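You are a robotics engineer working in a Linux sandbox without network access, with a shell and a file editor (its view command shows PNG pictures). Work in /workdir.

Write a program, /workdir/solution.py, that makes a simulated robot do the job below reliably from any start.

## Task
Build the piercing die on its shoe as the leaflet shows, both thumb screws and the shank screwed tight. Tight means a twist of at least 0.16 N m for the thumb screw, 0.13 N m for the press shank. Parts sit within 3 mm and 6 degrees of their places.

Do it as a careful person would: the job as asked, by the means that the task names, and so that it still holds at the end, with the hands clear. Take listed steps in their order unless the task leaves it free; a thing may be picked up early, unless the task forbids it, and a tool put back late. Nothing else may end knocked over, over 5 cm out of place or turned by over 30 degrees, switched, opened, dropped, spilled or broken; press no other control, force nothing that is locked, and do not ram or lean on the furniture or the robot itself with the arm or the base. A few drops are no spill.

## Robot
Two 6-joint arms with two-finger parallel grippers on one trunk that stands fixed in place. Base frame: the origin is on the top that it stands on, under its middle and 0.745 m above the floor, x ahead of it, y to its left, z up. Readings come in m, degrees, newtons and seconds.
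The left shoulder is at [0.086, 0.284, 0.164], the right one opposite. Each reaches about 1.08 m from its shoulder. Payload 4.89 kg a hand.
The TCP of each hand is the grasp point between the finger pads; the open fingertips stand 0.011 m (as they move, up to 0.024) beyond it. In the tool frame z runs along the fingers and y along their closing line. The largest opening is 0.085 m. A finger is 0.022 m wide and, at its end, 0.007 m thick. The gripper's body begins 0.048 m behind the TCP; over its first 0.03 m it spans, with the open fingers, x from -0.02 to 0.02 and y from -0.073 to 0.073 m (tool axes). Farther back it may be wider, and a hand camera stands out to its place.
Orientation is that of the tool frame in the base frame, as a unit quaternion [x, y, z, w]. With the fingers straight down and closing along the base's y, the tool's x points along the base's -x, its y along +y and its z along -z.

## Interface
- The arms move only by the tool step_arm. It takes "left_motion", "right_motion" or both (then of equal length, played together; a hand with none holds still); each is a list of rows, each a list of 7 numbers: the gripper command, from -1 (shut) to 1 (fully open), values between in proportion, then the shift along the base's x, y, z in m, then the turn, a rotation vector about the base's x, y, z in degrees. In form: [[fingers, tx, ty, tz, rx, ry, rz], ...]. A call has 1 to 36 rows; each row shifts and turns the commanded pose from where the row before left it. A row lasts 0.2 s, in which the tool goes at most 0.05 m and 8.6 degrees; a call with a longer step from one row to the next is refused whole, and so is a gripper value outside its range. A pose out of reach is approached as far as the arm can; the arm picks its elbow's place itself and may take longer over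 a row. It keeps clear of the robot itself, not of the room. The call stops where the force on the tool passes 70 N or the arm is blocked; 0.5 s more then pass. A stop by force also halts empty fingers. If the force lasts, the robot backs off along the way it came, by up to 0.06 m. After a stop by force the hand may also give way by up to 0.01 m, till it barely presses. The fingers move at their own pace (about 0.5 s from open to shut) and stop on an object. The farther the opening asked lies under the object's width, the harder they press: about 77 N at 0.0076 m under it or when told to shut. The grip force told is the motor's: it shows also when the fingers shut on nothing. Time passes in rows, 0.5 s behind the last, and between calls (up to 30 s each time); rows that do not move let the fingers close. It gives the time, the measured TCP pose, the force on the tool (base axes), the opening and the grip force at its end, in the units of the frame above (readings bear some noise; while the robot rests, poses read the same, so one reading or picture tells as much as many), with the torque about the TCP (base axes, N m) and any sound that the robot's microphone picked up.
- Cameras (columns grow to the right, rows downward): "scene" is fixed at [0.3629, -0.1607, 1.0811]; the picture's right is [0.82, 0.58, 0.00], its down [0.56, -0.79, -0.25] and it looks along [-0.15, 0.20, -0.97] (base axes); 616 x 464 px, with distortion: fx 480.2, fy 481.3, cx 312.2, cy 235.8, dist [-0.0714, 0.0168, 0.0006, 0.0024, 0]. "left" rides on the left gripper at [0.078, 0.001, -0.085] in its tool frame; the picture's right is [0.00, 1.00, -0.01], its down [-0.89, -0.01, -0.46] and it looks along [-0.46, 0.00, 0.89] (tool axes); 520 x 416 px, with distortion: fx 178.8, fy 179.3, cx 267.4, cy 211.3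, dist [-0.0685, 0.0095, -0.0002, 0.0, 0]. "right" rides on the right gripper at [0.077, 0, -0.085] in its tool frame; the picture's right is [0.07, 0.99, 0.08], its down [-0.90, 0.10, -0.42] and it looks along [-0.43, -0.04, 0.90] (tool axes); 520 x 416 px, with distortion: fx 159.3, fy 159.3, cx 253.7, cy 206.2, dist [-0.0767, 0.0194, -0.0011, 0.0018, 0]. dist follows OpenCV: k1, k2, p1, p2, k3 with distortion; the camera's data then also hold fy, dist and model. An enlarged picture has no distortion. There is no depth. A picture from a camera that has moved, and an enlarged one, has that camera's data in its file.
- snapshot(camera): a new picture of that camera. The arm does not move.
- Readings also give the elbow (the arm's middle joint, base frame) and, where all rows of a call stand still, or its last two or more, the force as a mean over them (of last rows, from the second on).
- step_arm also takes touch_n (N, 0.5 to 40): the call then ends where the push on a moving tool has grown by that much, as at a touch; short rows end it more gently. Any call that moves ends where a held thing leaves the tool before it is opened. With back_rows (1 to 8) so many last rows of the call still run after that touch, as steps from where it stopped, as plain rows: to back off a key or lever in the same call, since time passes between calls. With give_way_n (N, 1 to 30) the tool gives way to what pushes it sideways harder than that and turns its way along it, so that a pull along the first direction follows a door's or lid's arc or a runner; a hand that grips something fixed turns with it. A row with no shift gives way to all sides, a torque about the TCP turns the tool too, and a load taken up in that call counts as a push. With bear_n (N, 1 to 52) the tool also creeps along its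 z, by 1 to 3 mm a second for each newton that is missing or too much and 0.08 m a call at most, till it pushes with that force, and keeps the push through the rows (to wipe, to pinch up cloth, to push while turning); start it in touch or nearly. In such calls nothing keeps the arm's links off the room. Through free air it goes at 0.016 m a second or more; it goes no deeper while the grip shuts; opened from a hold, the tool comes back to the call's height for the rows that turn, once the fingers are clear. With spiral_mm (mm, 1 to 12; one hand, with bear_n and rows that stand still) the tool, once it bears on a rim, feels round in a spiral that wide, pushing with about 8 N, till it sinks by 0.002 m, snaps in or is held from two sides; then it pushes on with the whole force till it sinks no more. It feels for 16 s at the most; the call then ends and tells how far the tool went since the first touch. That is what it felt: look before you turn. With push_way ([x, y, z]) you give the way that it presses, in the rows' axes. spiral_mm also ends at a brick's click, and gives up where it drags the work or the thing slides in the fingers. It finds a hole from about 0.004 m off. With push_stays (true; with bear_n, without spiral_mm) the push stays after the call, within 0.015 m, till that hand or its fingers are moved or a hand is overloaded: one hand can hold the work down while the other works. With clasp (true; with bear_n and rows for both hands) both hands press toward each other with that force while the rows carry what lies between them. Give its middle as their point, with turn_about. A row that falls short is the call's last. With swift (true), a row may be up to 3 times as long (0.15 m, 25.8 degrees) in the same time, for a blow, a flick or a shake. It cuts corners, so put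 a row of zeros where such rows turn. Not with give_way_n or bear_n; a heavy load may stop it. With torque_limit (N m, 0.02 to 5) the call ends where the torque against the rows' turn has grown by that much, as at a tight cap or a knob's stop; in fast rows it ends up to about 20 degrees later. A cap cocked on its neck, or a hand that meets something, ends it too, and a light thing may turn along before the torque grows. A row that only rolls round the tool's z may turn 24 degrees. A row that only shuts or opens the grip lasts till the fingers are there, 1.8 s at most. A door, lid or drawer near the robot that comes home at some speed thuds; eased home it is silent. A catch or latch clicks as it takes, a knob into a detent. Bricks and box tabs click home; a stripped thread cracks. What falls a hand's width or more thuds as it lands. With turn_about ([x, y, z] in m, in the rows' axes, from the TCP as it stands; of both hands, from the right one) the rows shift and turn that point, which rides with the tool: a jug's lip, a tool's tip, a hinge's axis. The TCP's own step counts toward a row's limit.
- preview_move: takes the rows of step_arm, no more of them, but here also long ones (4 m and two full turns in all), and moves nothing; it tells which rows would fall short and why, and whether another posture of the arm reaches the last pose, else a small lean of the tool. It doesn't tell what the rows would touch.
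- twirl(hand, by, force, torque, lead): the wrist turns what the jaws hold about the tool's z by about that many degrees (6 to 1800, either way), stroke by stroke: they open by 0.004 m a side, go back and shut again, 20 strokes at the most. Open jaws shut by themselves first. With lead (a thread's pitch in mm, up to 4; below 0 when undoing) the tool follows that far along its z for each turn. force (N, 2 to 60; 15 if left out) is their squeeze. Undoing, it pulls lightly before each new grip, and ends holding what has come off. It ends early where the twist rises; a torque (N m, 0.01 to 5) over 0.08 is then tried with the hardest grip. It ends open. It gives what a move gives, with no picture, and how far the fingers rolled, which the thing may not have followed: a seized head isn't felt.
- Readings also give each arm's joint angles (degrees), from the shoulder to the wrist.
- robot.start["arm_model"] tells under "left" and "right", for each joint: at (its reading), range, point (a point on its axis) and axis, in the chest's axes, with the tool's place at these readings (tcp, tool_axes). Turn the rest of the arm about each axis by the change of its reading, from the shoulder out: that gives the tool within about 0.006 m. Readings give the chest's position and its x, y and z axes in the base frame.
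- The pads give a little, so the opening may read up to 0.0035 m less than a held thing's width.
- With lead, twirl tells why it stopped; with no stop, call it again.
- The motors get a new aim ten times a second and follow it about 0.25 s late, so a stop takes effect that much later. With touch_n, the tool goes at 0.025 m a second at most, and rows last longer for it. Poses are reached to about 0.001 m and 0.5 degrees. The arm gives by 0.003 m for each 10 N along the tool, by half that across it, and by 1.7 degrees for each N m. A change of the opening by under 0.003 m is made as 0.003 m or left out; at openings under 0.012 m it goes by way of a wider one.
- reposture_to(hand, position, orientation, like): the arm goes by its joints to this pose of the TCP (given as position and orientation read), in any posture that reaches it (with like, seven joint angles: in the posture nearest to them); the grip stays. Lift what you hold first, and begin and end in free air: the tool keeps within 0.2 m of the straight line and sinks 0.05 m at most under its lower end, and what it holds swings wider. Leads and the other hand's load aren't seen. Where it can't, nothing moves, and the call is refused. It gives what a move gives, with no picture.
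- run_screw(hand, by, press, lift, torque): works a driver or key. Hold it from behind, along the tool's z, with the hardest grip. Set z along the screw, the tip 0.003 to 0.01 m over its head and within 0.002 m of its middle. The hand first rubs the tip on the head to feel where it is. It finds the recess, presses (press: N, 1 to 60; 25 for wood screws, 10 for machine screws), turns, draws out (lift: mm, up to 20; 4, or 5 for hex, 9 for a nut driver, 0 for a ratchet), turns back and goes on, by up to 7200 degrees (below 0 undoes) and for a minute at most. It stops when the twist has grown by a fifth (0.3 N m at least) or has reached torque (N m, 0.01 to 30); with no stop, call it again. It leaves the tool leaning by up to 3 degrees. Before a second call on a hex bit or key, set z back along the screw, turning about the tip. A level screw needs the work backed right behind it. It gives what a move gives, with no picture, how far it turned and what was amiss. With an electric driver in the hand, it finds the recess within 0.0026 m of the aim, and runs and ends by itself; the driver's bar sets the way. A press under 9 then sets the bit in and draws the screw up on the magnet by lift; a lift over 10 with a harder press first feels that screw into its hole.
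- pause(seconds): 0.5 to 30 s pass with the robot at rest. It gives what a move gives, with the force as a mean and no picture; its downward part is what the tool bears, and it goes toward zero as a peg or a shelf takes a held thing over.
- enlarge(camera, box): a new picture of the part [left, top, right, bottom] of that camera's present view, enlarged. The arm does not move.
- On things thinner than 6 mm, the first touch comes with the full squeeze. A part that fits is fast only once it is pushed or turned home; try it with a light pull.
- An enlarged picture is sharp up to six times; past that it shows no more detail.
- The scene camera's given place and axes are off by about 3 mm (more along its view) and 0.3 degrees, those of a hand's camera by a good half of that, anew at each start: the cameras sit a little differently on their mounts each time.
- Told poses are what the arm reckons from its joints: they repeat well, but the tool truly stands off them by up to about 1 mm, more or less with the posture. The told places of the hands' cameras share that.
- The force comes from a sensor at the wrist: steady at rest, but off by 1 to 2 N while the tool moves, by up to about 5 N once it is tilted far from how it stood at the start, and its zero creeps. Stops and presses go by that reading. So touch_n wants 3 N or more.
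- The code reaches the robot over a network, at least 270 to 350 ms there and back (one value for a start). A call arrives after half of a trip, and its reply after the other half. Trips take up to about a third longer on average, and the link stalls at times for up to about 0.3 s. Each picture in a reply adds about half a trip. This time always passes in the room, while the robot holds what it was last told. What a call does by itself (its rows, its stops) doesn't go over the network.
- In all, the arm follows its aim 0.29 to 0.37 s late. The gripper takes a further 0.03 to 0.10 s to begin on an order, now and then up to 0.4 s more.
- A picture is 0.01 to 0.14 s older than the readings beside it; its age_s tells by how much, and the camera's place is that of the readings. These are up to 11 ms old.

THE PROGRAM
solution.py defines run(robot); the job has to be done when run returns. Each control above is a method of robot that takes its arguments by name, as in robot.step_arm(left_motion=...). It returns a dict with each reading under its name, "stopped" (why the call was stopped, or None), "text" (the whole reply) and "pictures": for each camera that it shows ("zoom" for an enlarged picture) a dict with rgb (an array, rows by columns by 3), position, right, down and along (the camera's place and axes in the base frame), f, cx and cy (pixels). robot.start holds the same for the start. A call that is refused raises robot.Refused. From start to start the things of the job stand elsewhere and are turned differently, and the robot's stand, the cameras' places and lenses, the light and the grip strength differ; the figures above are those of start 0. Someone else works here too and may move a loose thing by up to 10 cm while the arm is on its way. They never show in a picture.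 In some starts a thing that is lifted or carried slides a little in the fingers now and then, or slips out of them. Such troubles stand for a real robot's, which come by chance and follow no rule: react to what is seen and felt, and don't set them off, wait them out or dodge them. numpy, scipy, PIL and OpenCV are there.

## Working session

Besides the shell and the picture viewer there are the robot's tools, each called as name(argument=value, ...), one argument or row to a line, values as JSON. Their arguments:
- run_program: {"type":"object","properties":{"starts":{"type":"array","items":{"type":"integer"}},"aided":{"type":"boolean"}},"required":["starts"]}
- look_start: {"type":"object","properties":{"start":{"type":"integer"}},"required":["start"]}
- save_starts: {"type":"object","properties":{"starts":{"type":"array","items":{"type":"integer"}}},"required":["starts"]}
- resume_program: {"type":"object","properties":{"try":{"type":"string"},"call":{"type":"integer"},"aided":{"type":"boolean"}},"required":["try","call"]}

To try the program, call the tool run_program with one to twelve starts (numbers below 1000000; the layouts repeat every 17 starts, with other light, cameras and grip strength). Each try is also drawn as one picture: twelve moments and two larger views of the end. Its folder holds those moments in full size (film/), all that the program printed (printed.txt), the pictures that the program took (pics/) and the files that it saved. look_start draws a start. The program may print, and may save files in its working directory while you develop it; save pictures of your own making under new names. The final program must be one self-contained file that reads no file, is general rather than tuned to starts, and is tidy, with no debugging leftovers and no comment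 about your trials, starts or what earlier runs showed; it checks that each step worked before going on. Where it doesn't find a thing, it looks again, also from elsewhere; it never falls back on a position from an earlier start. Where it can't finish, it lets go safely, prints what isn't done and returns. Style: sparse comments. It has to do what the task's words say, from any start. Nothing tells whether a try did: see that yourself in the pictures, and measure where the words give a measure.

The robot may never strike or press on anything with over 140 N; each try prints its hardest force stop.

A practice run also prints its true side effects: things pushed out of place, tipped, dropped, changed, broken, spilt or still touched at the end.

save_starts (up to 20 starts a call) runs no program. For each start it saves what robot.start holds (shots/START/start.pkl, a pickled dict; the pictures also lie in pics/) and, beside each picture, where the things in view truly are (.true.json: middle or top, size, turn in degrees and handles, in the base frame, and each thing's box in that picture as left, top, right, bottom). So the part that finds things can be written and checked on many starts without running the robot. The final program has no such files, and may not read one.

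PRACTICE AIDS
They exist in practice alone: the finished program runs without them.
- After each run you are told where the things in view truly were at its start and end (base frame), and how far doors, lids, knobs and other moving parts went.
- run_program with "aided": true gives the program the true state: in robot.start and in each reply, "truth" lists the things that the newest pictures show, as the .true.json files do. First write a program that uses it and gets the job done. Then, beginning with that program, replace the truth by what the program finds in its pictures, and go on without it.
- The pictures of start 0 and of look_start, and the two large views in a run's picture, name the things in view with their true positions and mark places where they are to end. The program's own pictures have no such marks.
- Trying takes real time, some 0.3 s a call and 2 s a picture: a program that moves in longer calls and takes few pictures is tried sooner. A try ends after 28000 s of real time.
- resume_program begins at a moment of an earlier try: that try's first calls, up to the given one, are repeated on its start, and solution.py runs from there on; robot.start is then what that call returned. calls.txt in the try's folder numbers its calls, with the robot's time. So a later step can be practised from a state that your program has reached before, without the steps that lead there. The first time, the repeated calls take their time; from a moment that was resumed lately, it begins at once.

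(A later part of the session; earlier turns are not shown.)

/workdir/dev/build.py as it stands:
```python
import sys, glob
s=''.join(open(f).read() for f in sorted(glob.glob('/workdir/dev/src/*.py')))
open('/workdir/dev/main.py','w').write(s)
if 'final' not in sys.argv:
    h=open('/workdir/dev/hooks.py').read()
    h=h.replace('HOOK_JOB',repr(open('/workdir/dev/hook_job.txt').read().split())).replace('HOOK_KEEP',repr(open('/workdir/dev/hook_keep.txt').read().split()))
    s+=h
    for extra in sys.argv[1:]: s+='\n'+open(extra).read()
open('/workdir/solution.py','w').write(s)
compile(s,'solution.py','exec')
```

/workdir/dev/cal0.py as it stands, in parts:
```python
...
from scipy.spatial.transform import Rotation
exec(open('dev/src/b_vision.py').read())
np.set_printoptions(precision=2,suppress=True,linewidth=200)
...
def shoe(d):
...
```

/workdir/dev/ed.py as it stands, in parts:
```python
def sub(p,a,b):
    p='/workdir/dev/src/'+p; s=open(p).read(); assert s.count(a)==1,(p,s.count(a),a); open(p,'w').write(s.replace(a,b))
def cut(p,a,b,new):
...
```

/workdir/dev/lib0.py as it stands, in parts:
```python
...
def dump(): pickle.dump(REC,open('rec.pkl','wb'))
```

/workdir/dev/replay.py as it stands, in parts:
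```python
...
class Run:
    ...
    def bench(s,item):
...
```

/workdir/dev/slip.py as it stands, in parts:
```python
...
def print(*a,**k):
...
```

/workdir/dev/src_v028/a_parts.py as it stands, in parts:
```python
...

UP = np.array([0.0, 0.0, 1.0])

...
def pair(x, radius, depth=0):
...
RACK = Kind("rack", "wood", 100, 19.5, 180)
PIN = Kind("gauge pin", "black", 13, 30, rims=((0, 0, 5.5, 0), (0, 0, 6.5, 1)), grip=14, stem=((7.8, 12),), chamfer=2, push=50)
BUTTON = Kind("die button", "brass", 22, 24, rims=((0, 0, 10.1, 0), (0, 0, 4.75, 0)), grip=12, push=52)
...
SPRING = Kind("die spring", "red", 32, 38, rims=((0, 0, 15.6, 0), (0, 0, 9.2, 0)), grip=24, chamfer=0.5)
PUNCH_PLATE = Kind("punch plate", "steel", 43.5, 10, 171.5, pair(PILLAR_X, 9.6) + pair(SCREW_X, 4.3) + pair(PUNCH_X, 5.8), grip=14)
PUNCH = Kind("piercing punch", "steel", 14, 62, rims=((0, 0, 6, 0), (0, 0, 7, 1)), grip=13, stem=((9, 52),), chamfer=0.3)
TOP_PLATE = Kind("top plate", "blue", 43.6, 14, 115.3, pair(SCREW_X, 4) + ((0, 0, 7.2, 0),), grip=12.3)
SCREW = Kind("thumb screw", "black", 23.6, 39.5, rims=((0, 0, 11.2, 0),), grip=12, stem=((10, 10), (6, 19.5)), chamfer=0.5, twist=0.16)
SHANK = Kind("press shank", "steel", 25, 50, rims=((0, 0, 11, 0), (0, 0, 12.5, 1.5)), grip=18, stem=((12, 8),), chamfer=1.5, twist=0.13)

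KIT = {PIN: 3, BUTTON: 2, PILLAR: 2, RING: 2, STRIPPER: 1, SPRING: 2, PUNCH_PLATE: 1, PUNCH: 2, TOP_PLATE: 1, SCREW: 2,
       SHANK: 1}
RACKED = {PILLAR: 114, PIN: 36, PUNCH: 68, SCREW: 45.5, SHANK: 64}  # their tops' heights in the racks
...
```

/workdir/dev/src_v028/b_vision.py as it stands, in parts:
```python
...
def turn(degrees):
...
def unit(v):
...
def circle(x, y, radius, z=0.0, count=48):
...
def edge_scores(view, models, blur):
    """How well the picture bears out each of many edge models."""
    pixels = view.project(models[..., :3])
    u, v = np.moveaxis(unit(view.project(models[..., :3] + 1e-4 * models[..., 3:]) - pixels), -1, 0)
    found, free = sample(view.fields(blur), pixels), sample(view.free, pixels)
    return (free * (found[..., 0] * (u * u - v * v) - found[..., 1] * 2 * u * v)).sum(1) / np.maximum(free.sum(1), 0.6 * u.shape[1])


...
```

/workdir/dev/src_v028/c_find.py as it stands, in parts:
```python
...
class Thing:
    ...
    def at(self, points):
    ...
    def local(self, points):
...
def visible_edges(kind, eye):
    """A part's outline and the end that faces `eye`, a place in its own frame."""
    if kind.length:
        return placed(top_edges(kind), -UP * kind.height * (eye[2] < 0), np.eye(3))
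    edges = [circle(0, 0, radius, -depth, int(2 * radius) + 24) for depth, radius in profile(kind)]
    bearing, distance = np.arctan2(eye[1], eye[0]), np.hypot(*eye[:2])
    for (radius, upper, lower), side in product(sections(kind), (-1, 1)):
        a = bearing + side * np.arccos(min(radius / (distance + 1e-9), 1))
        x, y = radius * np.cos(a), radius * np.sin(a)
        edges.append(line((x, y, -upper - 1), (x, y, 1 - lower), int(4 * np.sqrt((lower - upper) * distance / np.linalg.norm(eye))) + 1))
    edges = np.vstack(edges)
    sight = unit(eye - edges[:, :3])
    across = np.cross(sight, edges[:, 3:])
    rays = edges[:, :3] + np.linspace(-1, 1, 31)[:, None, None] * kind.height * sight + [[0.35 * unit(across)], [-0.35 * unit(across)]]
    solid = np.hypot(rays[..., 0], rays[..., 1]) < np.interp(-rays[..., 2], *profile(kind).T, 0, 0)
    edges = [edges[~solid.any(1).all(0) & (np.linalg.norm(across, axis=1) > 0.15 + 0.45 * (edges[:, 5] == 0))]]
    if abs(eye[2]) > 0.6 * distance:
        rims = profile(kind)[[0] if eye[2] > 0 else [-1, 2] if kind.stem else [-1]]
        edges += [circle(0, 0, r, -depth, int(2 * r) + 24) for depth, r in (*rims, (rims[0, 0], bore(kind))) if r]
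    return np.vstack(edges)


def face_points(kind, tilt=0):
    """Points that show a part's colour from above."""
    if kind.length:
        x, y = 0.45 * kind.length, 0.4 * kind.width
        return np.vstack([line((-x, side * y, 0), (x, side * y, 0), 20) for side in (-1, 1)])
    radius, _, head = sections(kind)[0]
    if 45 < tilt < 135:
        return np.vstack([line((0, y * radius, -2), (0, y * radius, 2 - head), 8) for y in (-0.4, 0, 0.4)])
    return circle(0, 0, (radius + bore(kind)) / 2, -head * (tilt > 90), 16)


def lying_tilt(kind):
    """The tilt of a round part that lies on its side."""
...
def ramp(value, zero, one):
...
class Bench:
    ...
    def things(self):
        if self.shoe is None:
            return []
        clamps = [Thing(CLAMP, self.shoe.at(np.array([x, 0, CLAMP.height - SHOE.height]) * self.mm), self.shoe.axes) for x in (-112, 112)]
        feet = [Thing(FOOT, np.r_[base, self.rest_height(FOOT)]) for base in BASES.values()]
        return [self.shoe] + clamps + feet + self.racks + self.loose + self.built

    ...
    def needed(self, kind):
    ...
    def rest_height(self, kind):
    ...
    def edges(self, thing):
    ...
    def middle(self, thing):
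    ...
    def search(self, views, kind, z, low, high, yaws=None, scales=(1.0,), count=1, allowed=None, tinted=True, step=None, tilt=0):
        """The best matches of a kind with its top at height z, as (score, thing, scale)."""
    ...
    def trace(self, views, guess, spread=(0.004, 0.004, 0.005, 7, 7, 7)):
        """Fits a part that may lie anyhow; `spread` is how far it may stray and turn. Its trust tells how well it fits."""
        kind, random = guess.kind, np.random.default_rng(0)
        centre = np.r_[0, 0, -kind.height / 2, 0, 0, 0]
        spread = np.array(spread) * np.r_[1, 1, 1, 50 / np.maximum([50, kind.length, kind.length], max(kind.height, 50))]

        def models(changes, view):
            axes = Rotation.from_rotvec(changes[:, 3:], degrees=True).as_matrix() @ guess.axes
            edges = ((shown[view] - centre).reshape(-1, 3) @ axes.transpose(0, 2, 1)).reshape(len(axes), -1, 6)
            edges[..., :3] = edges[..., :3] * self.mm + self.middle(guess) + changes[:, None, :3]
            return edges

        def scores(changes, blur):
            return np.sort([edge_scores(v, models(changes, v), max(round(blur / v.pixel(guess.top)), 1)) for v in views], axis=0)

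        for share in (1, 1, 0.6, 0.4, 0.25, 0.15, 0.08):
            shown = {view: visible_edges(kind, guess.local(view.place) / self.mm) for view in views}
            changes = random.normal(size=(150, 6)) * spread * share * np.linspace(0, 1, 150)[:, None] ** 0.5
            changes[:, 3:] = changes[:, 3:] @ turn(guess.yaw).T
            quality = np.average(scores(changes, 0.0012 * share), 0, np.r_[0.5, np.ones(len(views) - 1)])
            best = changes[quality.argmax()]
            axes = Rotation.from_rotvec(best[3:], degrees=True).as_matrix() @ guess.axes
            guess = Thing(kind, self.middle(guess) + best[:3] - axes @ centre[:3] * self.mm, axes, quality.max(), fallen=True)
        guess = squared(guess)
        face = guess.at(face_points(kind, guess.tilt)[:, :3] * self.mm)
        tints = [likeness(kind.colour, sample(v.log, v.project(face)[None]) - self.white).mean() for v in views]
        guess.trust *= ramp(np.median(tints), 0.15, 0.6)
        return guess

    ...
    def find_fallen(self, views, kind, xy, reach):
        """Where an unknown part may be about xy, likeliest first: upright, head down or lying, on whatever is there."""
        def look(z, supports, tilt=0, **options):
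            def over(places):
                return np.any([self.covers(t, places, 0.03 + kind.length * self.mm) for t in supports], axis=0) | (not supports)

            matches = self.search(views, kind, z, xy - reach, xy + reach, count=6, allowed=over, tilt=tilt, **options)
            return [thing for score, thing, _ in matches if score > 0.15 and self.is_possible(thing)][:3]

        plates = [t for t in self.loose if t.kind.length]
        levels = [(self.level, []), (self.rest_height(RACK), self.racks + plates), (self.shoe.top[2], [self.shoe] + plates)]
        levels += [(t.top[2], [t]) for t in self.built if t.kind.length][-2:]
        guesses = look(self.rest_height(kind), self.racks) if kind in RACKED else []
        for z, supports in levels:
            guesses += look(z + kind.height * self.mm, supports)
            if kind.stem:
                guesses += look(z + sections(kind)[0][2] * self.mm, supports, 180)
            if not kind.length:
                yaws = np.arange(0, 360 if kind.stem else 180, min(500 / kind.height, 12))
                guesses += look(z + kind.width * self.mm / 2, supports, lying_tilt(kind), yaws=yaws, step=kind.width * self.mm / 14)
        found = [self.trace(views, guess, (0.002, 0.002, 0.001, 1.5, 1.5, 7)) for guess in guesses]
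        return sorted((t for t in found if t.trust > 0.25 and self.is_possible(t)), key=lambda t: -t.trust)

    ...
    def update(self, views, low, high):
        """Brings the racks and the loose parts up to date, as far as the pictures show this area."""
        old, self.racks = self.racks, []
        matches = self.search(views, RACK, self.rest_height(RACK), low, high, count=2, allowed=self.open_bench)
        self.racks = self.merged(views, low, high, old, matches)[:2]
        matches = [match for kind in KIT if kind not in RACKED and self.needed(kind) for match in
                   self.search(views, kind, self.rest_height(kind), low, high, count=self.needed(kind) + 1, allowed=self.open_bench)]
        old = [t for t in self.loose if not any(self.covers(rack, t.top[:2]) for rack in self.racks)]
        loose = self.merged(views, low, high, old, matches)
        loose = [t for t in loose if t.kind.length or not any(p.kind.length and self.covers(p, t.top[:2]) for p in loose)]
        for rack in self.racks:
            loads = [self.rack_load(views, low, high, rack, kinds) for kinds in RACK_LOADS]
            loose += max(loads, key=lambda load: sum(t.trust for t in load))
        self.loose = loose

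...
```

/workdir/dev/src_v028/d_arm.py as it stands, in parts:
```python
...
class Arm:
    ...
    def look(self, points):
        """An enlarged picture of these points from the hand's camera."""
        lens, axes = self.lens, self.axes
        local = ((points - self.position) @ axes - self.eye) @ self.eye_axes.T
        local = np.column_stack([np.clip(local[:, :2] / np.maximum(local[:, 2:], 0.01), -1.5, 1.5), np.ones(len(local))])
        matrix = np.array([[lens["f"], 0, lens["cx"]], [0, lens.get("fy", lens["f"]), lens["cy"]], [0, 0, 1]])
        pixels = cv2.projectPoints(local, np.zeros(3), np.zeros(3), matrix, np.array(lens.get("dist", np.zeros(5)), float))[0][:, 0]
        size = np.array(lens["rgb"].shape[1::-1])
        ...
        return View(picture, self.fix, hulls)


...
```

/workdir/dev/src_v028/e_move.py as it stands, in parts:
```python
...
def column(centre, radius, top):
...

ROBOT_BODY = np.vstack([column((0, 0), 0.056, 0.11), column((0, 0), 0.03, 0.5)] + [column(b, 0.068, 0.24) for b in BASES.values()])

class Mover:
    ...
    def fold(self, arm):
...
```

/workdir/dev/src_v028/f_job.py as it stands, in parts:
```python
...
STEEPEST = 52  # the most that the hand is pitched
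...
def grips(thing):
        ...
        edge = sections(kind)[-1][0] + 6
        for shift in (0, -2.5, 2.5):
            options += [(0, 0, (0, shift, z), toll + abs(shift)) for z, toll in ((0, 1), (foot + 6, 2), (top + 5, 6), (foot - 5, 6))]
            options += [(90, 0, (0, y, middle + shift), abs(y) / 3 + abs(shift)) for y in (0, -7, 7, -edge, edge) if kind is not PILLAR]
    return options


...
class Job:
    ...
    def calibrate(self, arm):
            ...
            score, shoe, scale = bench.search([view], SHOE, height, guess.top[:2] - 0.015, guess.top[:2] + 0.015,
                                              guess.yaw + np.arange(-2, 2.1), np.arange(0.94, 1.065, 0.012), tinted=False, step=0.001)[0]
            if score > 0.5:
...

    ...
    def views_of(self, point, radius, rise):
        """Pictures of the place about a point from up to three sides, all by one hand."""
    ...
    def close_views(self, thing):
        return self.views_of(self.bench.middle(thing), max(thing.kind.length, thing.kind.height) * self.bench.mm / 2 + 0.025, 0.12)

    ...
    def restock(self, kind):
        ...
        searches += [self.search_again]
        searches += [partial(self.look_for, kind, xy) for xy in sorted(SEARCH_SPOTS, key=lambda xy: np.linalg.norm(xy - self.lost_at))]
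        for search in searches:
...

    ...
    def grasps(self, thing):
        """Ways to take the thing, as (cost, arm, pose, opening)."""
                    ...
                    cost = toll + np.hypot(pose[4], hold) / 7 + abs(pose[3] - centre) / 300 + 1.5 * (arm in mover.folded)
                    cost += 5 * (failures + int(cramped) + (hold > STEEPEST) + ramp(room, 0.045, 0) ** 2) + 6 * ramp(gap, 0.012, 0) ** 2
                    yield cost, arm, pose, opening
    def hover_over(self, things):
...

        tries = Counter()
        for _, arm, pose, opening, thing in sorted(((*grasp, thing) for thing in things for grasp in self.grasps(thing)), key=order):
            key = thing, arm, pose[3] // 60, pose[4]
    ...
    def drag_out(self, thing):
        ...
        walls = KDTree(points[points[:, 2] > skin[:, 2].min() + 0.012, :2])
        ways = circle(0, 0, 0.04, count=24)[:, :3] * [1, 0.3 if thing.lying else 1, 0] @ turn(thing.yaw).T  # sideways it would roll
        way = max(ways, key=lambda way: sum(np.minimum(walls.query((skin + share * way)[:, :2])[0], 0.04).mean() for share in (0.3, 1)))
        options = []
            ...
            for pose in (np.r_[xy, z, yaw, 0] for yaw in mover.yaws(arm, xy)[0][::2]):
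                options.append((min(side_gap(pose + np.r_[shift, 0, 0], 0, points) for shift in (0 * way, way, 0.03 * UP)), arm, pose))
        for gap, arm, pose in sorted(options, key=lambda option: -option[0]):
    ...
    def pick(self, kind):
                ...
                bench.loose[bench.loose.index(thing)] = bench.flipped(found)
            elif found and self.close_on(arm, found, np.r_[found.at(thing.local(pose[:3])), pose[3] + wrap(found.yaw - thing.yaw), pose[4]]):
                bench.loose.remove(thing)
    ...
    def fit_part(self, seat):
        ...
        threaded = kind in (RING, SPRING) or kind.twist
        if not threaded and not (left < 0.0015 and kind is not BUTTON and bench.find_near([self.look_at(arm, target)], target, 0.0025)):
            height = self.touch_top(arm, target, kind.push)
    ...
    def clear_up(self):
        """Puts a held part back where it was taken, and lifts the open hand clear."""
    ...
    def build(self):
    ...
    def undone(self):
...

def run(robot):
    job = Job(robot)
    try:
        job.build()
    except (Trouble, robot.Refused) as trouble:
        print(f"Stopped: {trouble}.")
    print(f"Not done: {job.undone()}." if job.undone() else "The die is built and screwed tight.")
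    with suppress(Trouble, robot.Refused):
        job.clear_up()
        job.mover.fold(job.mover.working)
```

```bash
cd /workdir && python3 - <<'EOF'
import ast, glob
exec(open('dev/ed.py').read())
def whole(): return ''.join(open(f).read() for f in sorted(glob.glob('dev/src/*.py')))
before=ast.dump(ast.parse(whole()))
def brk(p,head,tail):
    "break a line between head and tail, aligning with the innermost open bracket"
    s=open('dev/src/'+p).read(); a=head+' '+tail; assert s.count(a)==1,(p,a,s.count(a))
    i=s.index(a)+len(head); ln=s[s.rfind('\n',0,i)+1:i]; st=[]
    for k,c in enumerate(ln):
        if c in '([{': st.append(k)
        elif c in ')]}' and st: st.pop()
    ind=st[-1]+1 if st else len(ln)-len(ln.lstrip())
    open('dev/src/'+p,'w').write(s[:i]+'\n'+' '*ind+s[i+1:])
brk('a_parts.py','43.5, 10, 171.5,','pair(')
brk('a_parts.py','rims=((0, 0, 11.2, 0),), grip=12,','stem=')
brk('a_parts.py','(0, 0, 12.5, 1.5)), grip=18,','stem=')
brk('a_parts.py','(0, 0, 6.5, 1)), grip=14,','stem=')
brk('c_find.py','(x, y, 1 - lower),','int(4')
sub('c_find.py','    rays = edges[:, :3] + np.linspace(-1, 1, 31)[:, None, None] * kind.height * sight + [[0.35 * unit(across)], [-0.35 * unit(across)]]',
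 '    rays = (edges[:, :3] + np.linspace(-1, 1, 31)[:, None, None] * kind.height * sight\n            + [[0.35 * unit(across)], [-0.35 * unit(across)]])')
sub('b_vision.py','    return (free * (found[..., 0] * (u * u - v * v) - found[..., 1] * 2 * u * v)).sum(1) / np.maximum(free.sum(1), 0.6 * u.shape[1])',
 '    return ((free * (found[..., 0] * (u * u - v * v) - found[..., 1] * 2 * u * v)).sum(1)\n            / np.maximum(free.sum(1), 0.6 * u.shape[1]))')
brk('c_find.py','self.shoe.axes)','for x in (-112')
brk('c_find.py','supports, lying_tilt(kind),','yaws=yaws')
sub('c_find.py','''        matches = [match for kind in KIT if kind not in RACKED and self.needed(kind) for match in
                   self.search(views, kind, self.rest_height(kind), low, high, count=self.needed(kind) + 1, allowed=self.open_bench)]''',
'''        matches = [match for kind in KIT if kind not in RACKED and self.needed(kind)
                   for match in self.search(views, kind, self.rest_height(kind), low, high,
                                            count=self.needed(kind) + 1, allowed=self.open_bench)]''')
brk('d_arm.py','np.zeros(3), matrix,','np.array(')
brk('e_move.py','column((0, 0), 0.03, 0.5)]','+ [column')
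brk('f_job.py','toll + abs(shift))','for z, toll')
brk('f_job.py','abs(y) / 3 + abs(shift))','for y in')
brk('f_job.py','np.arange(0.94, 1.065, 0.012),','tinted')
brk('f_job.py','self.views_of(self.bench.middle(thing),','max(')
brk('f_job.py','[partial(self.look_for, kind, xy)','for xy')
sub('f_job.py','                    cost += 5 * (failures + int(cramped) + (hold > STEEPEST) + ramp(room, 0.045, 0) ** 2) + 6 * ramp(gap, 0.012, 0) ** 2',
'                    cost += (5 * (failures + int(cramped) + (hold > STEEPEST) + ramp(room, 0.045, 0) ** 2)\n                             + 6 * ramp(gap, 0.012, 0) ** 2)')
brk('f_job.py','0.04).mean()','for share')
brk('f_job.py','0, 0], 0, points)','for shift')
brk('f_job.py','kind is not BUTTON','and bench.find_near')
assert ast.dump(ast.parse(whole()))==before
# small renamings into locals
sub('f_job.py','''        tries = Counter()
        for _, arm, pose, opening, thing in sorted(((*grasp, thing) for thing in things for grasp in self.grasps(thing)), key=order):''',
'''        tries, options = Counter(), [(*grasp, thing) for thing in things for grasp in self.grasps(thing)]
        for _, arm, pose, opening, thing in sorted(options, key=order):''')
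sub('f_job.py','''        ways = circle(0, 0, 0.04, count=24)[:, :3] * [1, 0.3 if thing.lying else 1, 0] @ turn(thing.yaw).T  # sideways it would roll
''','''        sideways = 0.3 if thing.lying else 1  # a lying part would roll
        ways = circle(0, 0, 0.04, count=24)[:, :3] * [1, sideways, 0] @ turn(thing.yaw).T
''')
brk('f_job.py','np.r_[found.at(thing.local(pose[:3])),','pose[3] + wrap')
cut('f_job.py','def run(robot):',None,'''def run(robot):
    job = Job(robot)
    try:
        job.build()
    except Exception as trouble:
        print(f"Stopped: {trouble}. Not done: {job.undone() or 'centring the stack'}.")
    else:
        print("The die is built and screwed tight.")
    with suppress(Trouble, robot.Refused):
        job.clear_up()
        job.mover.fold(job.mover.working)
''')
EOF
awk 'length>130 {print FILENAME":"FNR": "$0}' dev/src/*.py; diff -r dev/src_v028 dev/src | grep '^>' | cut -c1-150 | head -70; cat dev/hooks.py | head -70
```

```text
> PIN = Kind("gauge pin", "black", 13, 30, rims=((0, 0, 5.5, 0), (0, 0, 6.5, 1)), grip=14,
>            stem=((7.8, 12),), chamfer=2, push=50)
> PUNCH_PLATE = Kind("punch plate", "steel", 43.5, 10, 171.5,
>                    pair(PILLAR_X, 9.6) + pair(SCREW_X, 4.3) + pair(PUNCH_X, 5.8), grip=14)
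> SCREW = Kind("thumb screw", "black", 23.6, 39.5, rims=((0, 0, 11.2, 0),), grip=12,
>              stem=((10, 10), (6, 19.5)), chamfer=0.5, twist=0.16)
> SHANK = Kind("press shank", "steel", 25, 50, rims=((0, 0, 11, 0), (0, 0, 12.5, 1.5)), grip=18,
>              stem=((12, 8),), chamfer=1.5, twist=0.13)
>     return ((free * (found[..., 0] * (u * u - v * v) - found[..., 1] * 2 * u * v)).sum(1)
>             / np.maximum(free.sum(1), 0.6 * u.shape[1]))
>         edges.append(line((x, y, -upper - 1), (x, y, 1 - lower),
>                           int(4 * np.sqrt((lower - upper) * distance / np.linalg.norm(eye))) + 1))
>     rays = (edges[:, :3] + np.linspace(-1, 1, 31)[:, None, None] * kind.height * sight
>             + [[0.35 * unit(across)], [-0.35 * unit(across)]])
>         clamps = [Thing(CLAMP, self.shoe.at(np.array([x, 0, CLAMP.height - SHOE.height]) * self.mm), self.shoe.axes)
>                   for x in (-112, 112)]
>                 guesses += look(z + kind.width * self.mm / 2, supports, lying_tilt(kind),
>                                 yaws=yaws, step=kind.width * self.mm / 14)
>         matches = [match for kind in KIT if kind not in RACKED and self.needed(kind)
>                    for match in self.search(views, kind, self.rest_height(kind), low, high,
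>                                             count=self.needed(kind) + 1, allowed=self.open_bench)]
>         pixels = cv2.projectPoints(local, np.zeros(3), np.zeros(3), matrix,
>                                    np.array(lens.get("dist", np.zeros(5)), float))[0][:, 0]
> ROBOT_BODY = np.vstack([column((0, 0), 0.056, 0.11), column((0, 0), 0.03, 0.5)]
>                        + [column(b, 0.068, 0.24) for b in BASES.values()])
>             options += [(0, 0, (0, shift, z), toll + abs(shift))
>                         for z, toll in ((0, 1), (foot + 6, 2), (top + 5, 6), (foot - 5, 6))]
>             options += [(90, 0, (0, y, middle + shift), abs(y) / 3 + abs(shift))
>                         for y in (0, -7, 7, -edge, edge) if kind is not PILLAR]
>                                               guess.yaw + np.arange(-2, 2.1), np.arange(0.94, 1.065, 0.012),
>                                               tinted=False, step=0.001)[0]
>         return self.views_of(self.bench.middle(thing),
>                              max(thing.kind.length, thing.kind.height) * self.bench.mm / 2 + 0.025, 0.12)
>         searches += [partial(self.look_for, kind, xy)
>                      for xy in sorted(SEARCH_SPOTS, key=lambda xy: np.linalg.norm(xy - self.lost_at))]
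>                     cost += (5 * (failures + int(cramped) + (hold > STEEPEST) + ramp(room, 0.045, 0) ** 2)
>                              + 6 * ramp(gap, 0.012, 0) ** 2)
>         tries, options = Counter(), [(*grasp, thing) for thing in things for grasp in self.grasps(thing)]
>         for _, arm, pose, opening, thing in sorted(options, key=order):
>         sideways = 0.3 if thing.lying else 1  # a lying part would roll
>         ways = circle(0, 0, 0.04, count=24)[:, :3] * [1, sideways, 0] @ turn(thing.yaw).T
>         way = max(ways, key=lambda way: sum(np.minimum(walls.query((skin + share * way)[:, :2])[0], 0.04).mean()
>                                             for share in (0.3, 1)))
>                 options.append((min(side_gap(pose + np.r_[shift, 0, 0], 0, points)
>                                     for shift in (0 * way, way, 0.03 * UP)), arm, pose))
>             elif found and self.close_on(arm, found, np.r_[found.at(thing.local(pose[:3])),
>                                                            pose[3] + wrap(found.yaw - thing.yaw), pose[4]]):
>         if not threaded and not (left < 0.0015 and kind is not BUTTON
>                                  and bench.find_near([self.look_at(arm, target)], target, 0.0025)):
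>     except Exception as trouble:
>         print(f"Stopped: {trouble}. Not done: {job.undone() or 'centring the stack'}.")
>     else:
>         print("The die is built and screwed tight.")


# ======================= DEV HOOKS =======================
import time as _time, pickle as _pickle, traceback as _tb, functools as _ft
np.set_printoptions(precision=4, suppress=True, linewidth=250)
class _Rec:
    def __init__(s, robot):
        s.r=robot; s.start=robot.start; s.Refused=robot.Refused; s.n=0; s.f=open('log.txt','w'); s.truth={}; s.t0=_time.time(); s.npic=0; s.items=[]; s.sim=0
        s.see(robot.start)
    def log(s,*a): print(*a,file=s.f); s.f.flush()
    def see(s,r):
        for t in r.get('truth') or []:
            k=(t['name'],*t['centre'],t['tilt'])
            if k not in s.truth:
                s.truth[k]=1; s.log('      TRUTH',t['name'],t['centre'],'yaw',t['yaw'],'tilt',t['tilt'],t['foot_top_z'])
    def __getattr__(s,name):
        def f(**k):
            s.n+=1
            try: r=getattr(s.r,name)(**k)
            except s.Refused as e:
                s.log('  #%d'%s.n,name,'REFUSED',e); raise
            h=k.get('hand') or ('left' if 'left_motion' in k else 'right' if 'right_motion' in k else s.__dict__.get('h','right')); s.h=h
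            a={q:v for q,v in k.items() if not q.endswith('_motion')}; m=''
            if h+'_motion' in k:
                M=np.array(k[h+'_motion']); m='%s n%d g%.1f d%s w%s'%(h[0],len(M),(M[-1,0]+1)*42.5,np.round(M[:,1:4].sum(0)*1e3,1).tolist(),np.round(M[:,4:].sum(0),1).tolist())
            o=''
            if h+'_position' in r:
                s.sim=r['time_s']; R=Rotation.from_quat(r[h+'_orientation']).as_matrix()
                o='t%.0f p%s y%.0f lean%s F%s T%s o%.1f/%.0f'%(r['time_s'],np.round(np.array(r[h+'_position'])*1e3,1).tolist(),np.degrees(np.arctan2(-R[0,1],R[1,1])),np.round(np.degrees(R[:2,2]),1).tolist(),r[h+'_force'],r[h+'_ft_torque'],r[h+'_opening']*1e3,r[h+'_finger_force'])
            extra=[l for l in r['text'].split('\n') if not l.startswith(('time_s','left_','right_','chest','left joints','right joints')) and 'times; it has' not in l]
            if 'zoom' in (r.get('pictures') or {}): s.npic+=1; o+=' PIC%d'%s.npic
            s.log('  #%d'%s.n,name,m,a or '','->',o,' | '.join(extra)); s.see(r); s.last=r
            return r
        return f
def _fmt(x):
    if isinstance(x,Thing) and x.kind is None: return 'tool'
    if isinstance(x,Thing): return '<%s %s yaw%.1f up%s%s>'%(x.kind.name,np.round(x.top*1e3,1).tolist(),x.yaw,np.round(x.axes[:,2],2).tolist(),' F%.2f'%x.trust*x.fallen)
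    if isinstance(x,Kind): return x.name
    if isinstance(x,Arm): return x.name
    if isinstance(x,View): return 'PIC%d'%x.n
    if isinstance(x,Seat): return 'seat(%s %g %g)'%(x.kind.name,x.x,x.y)
    if isinstance(x,(list,tuple)): return '['+', '.join(_fmt(y) for y in x[:4])+']'
    if isinstance(x,np.ndarray): return str(x) if x.size<8 else 'array'
    if isinstance(x,float): return '%.4g'%x
    return str(x)
def _plain(x):
    if isinstance(x,Thing): return ('Thing',x.kind and x.kind.name,x.top.copy(),x.axes.copy(),x.trust,x.fallen)
    if isinstance(x,Kind): return ('Kind',x.name)
    if isinstance(x,View): return ('View',x.n,x.fix0,x.hulls0)
    if isinstance(x,Arm): return ('Arm',x.name,x.position,x.axes,x.opening)
    if isinstance(x,(list,tuple)): return [_plain(y) for y in x]
    if isinstance(x,dict): return {k:_plain(v) for k,v in x.items() if isinstance(k,str)}
    if isinstance(x,Seat): return _fmt(x)
    return None if callable(x) else x
def _wrap(cls,name,keep=False):
    if not hasattr(cls,name): return
    g=getattr(cls,name)
    def f(self,*a,**k):
        _R.log('>',name,*[_fmt(x) for x in a],'[real %.0f]'%(_time.time()-_R.t0))
        if keep: item=dict(name=name,call=_R.n,args=_plain(a),kw=_plain(k),bench=_plain(vars(_J.bench)),truth=_R.last.get('truth')); _R.items.append(item)
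        try: r=g(self,*a,**k)
        except Trouble as e:
            _R.log('!',name,'TROUBLE',e); raise
        if keep: item['result']=_plain(r)
        if r is not None or keep: _R.log('<',name,_fmt(r))
        if name=='calibrate': _R.log('< shoe',_fmt(self.bench.shoe),'mm',self.bench.mm,'fix',a[0].fix)
        if name=='update': _R.log('< loose',len(self.racks),len(self.loose),' '.join('%s(%d,%d:%d)'%(t.kind.name.split()[-1],*(t.top[:2]*1e3),t.trust*100) for t in self.loose))
        if name=='view_deck': _R.log('< deck',_fmt(self.deck))
        if name=='find_held' and r is not a[2]: _R.log('SLID',_fmt(a[2]),'->',_fmt(r))
        return r
```

```bash
cd /workdir && python3 dev/build.py final && python3 -c "import solution; print('imports ok')" && rm -rf __pycache__ && wc -l solution.py && grep -nE "DEV|_Rec|pickle|truth|open\(" solution.py; tail -18 solution.py
```

```text
imports ok
1859 solution.py
        self.persist(self.centre_deck)

    def undone(self):
        seats = [s for seats in LEAFLET for s in seats if s not in (self.tight if s.kind.twist else self.fitted)]
        return ", ".join(f"{count} x {name}" for name, count in Counter(s.kind.name for s in seats).items())


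def run(robot):
    job = Job(robot)
    try:
        job.build()
    except Exception as trouble:
        print(f"Stopped: {trouble}. Not done: {job.undone() or 'centring the stack'}.")
    else:
        print("The die is built and screwed tight.")
    with suppress(Trouble, robot.Refused):
        job.clear_up()
        job.mover.fold(job.mover.working)
```

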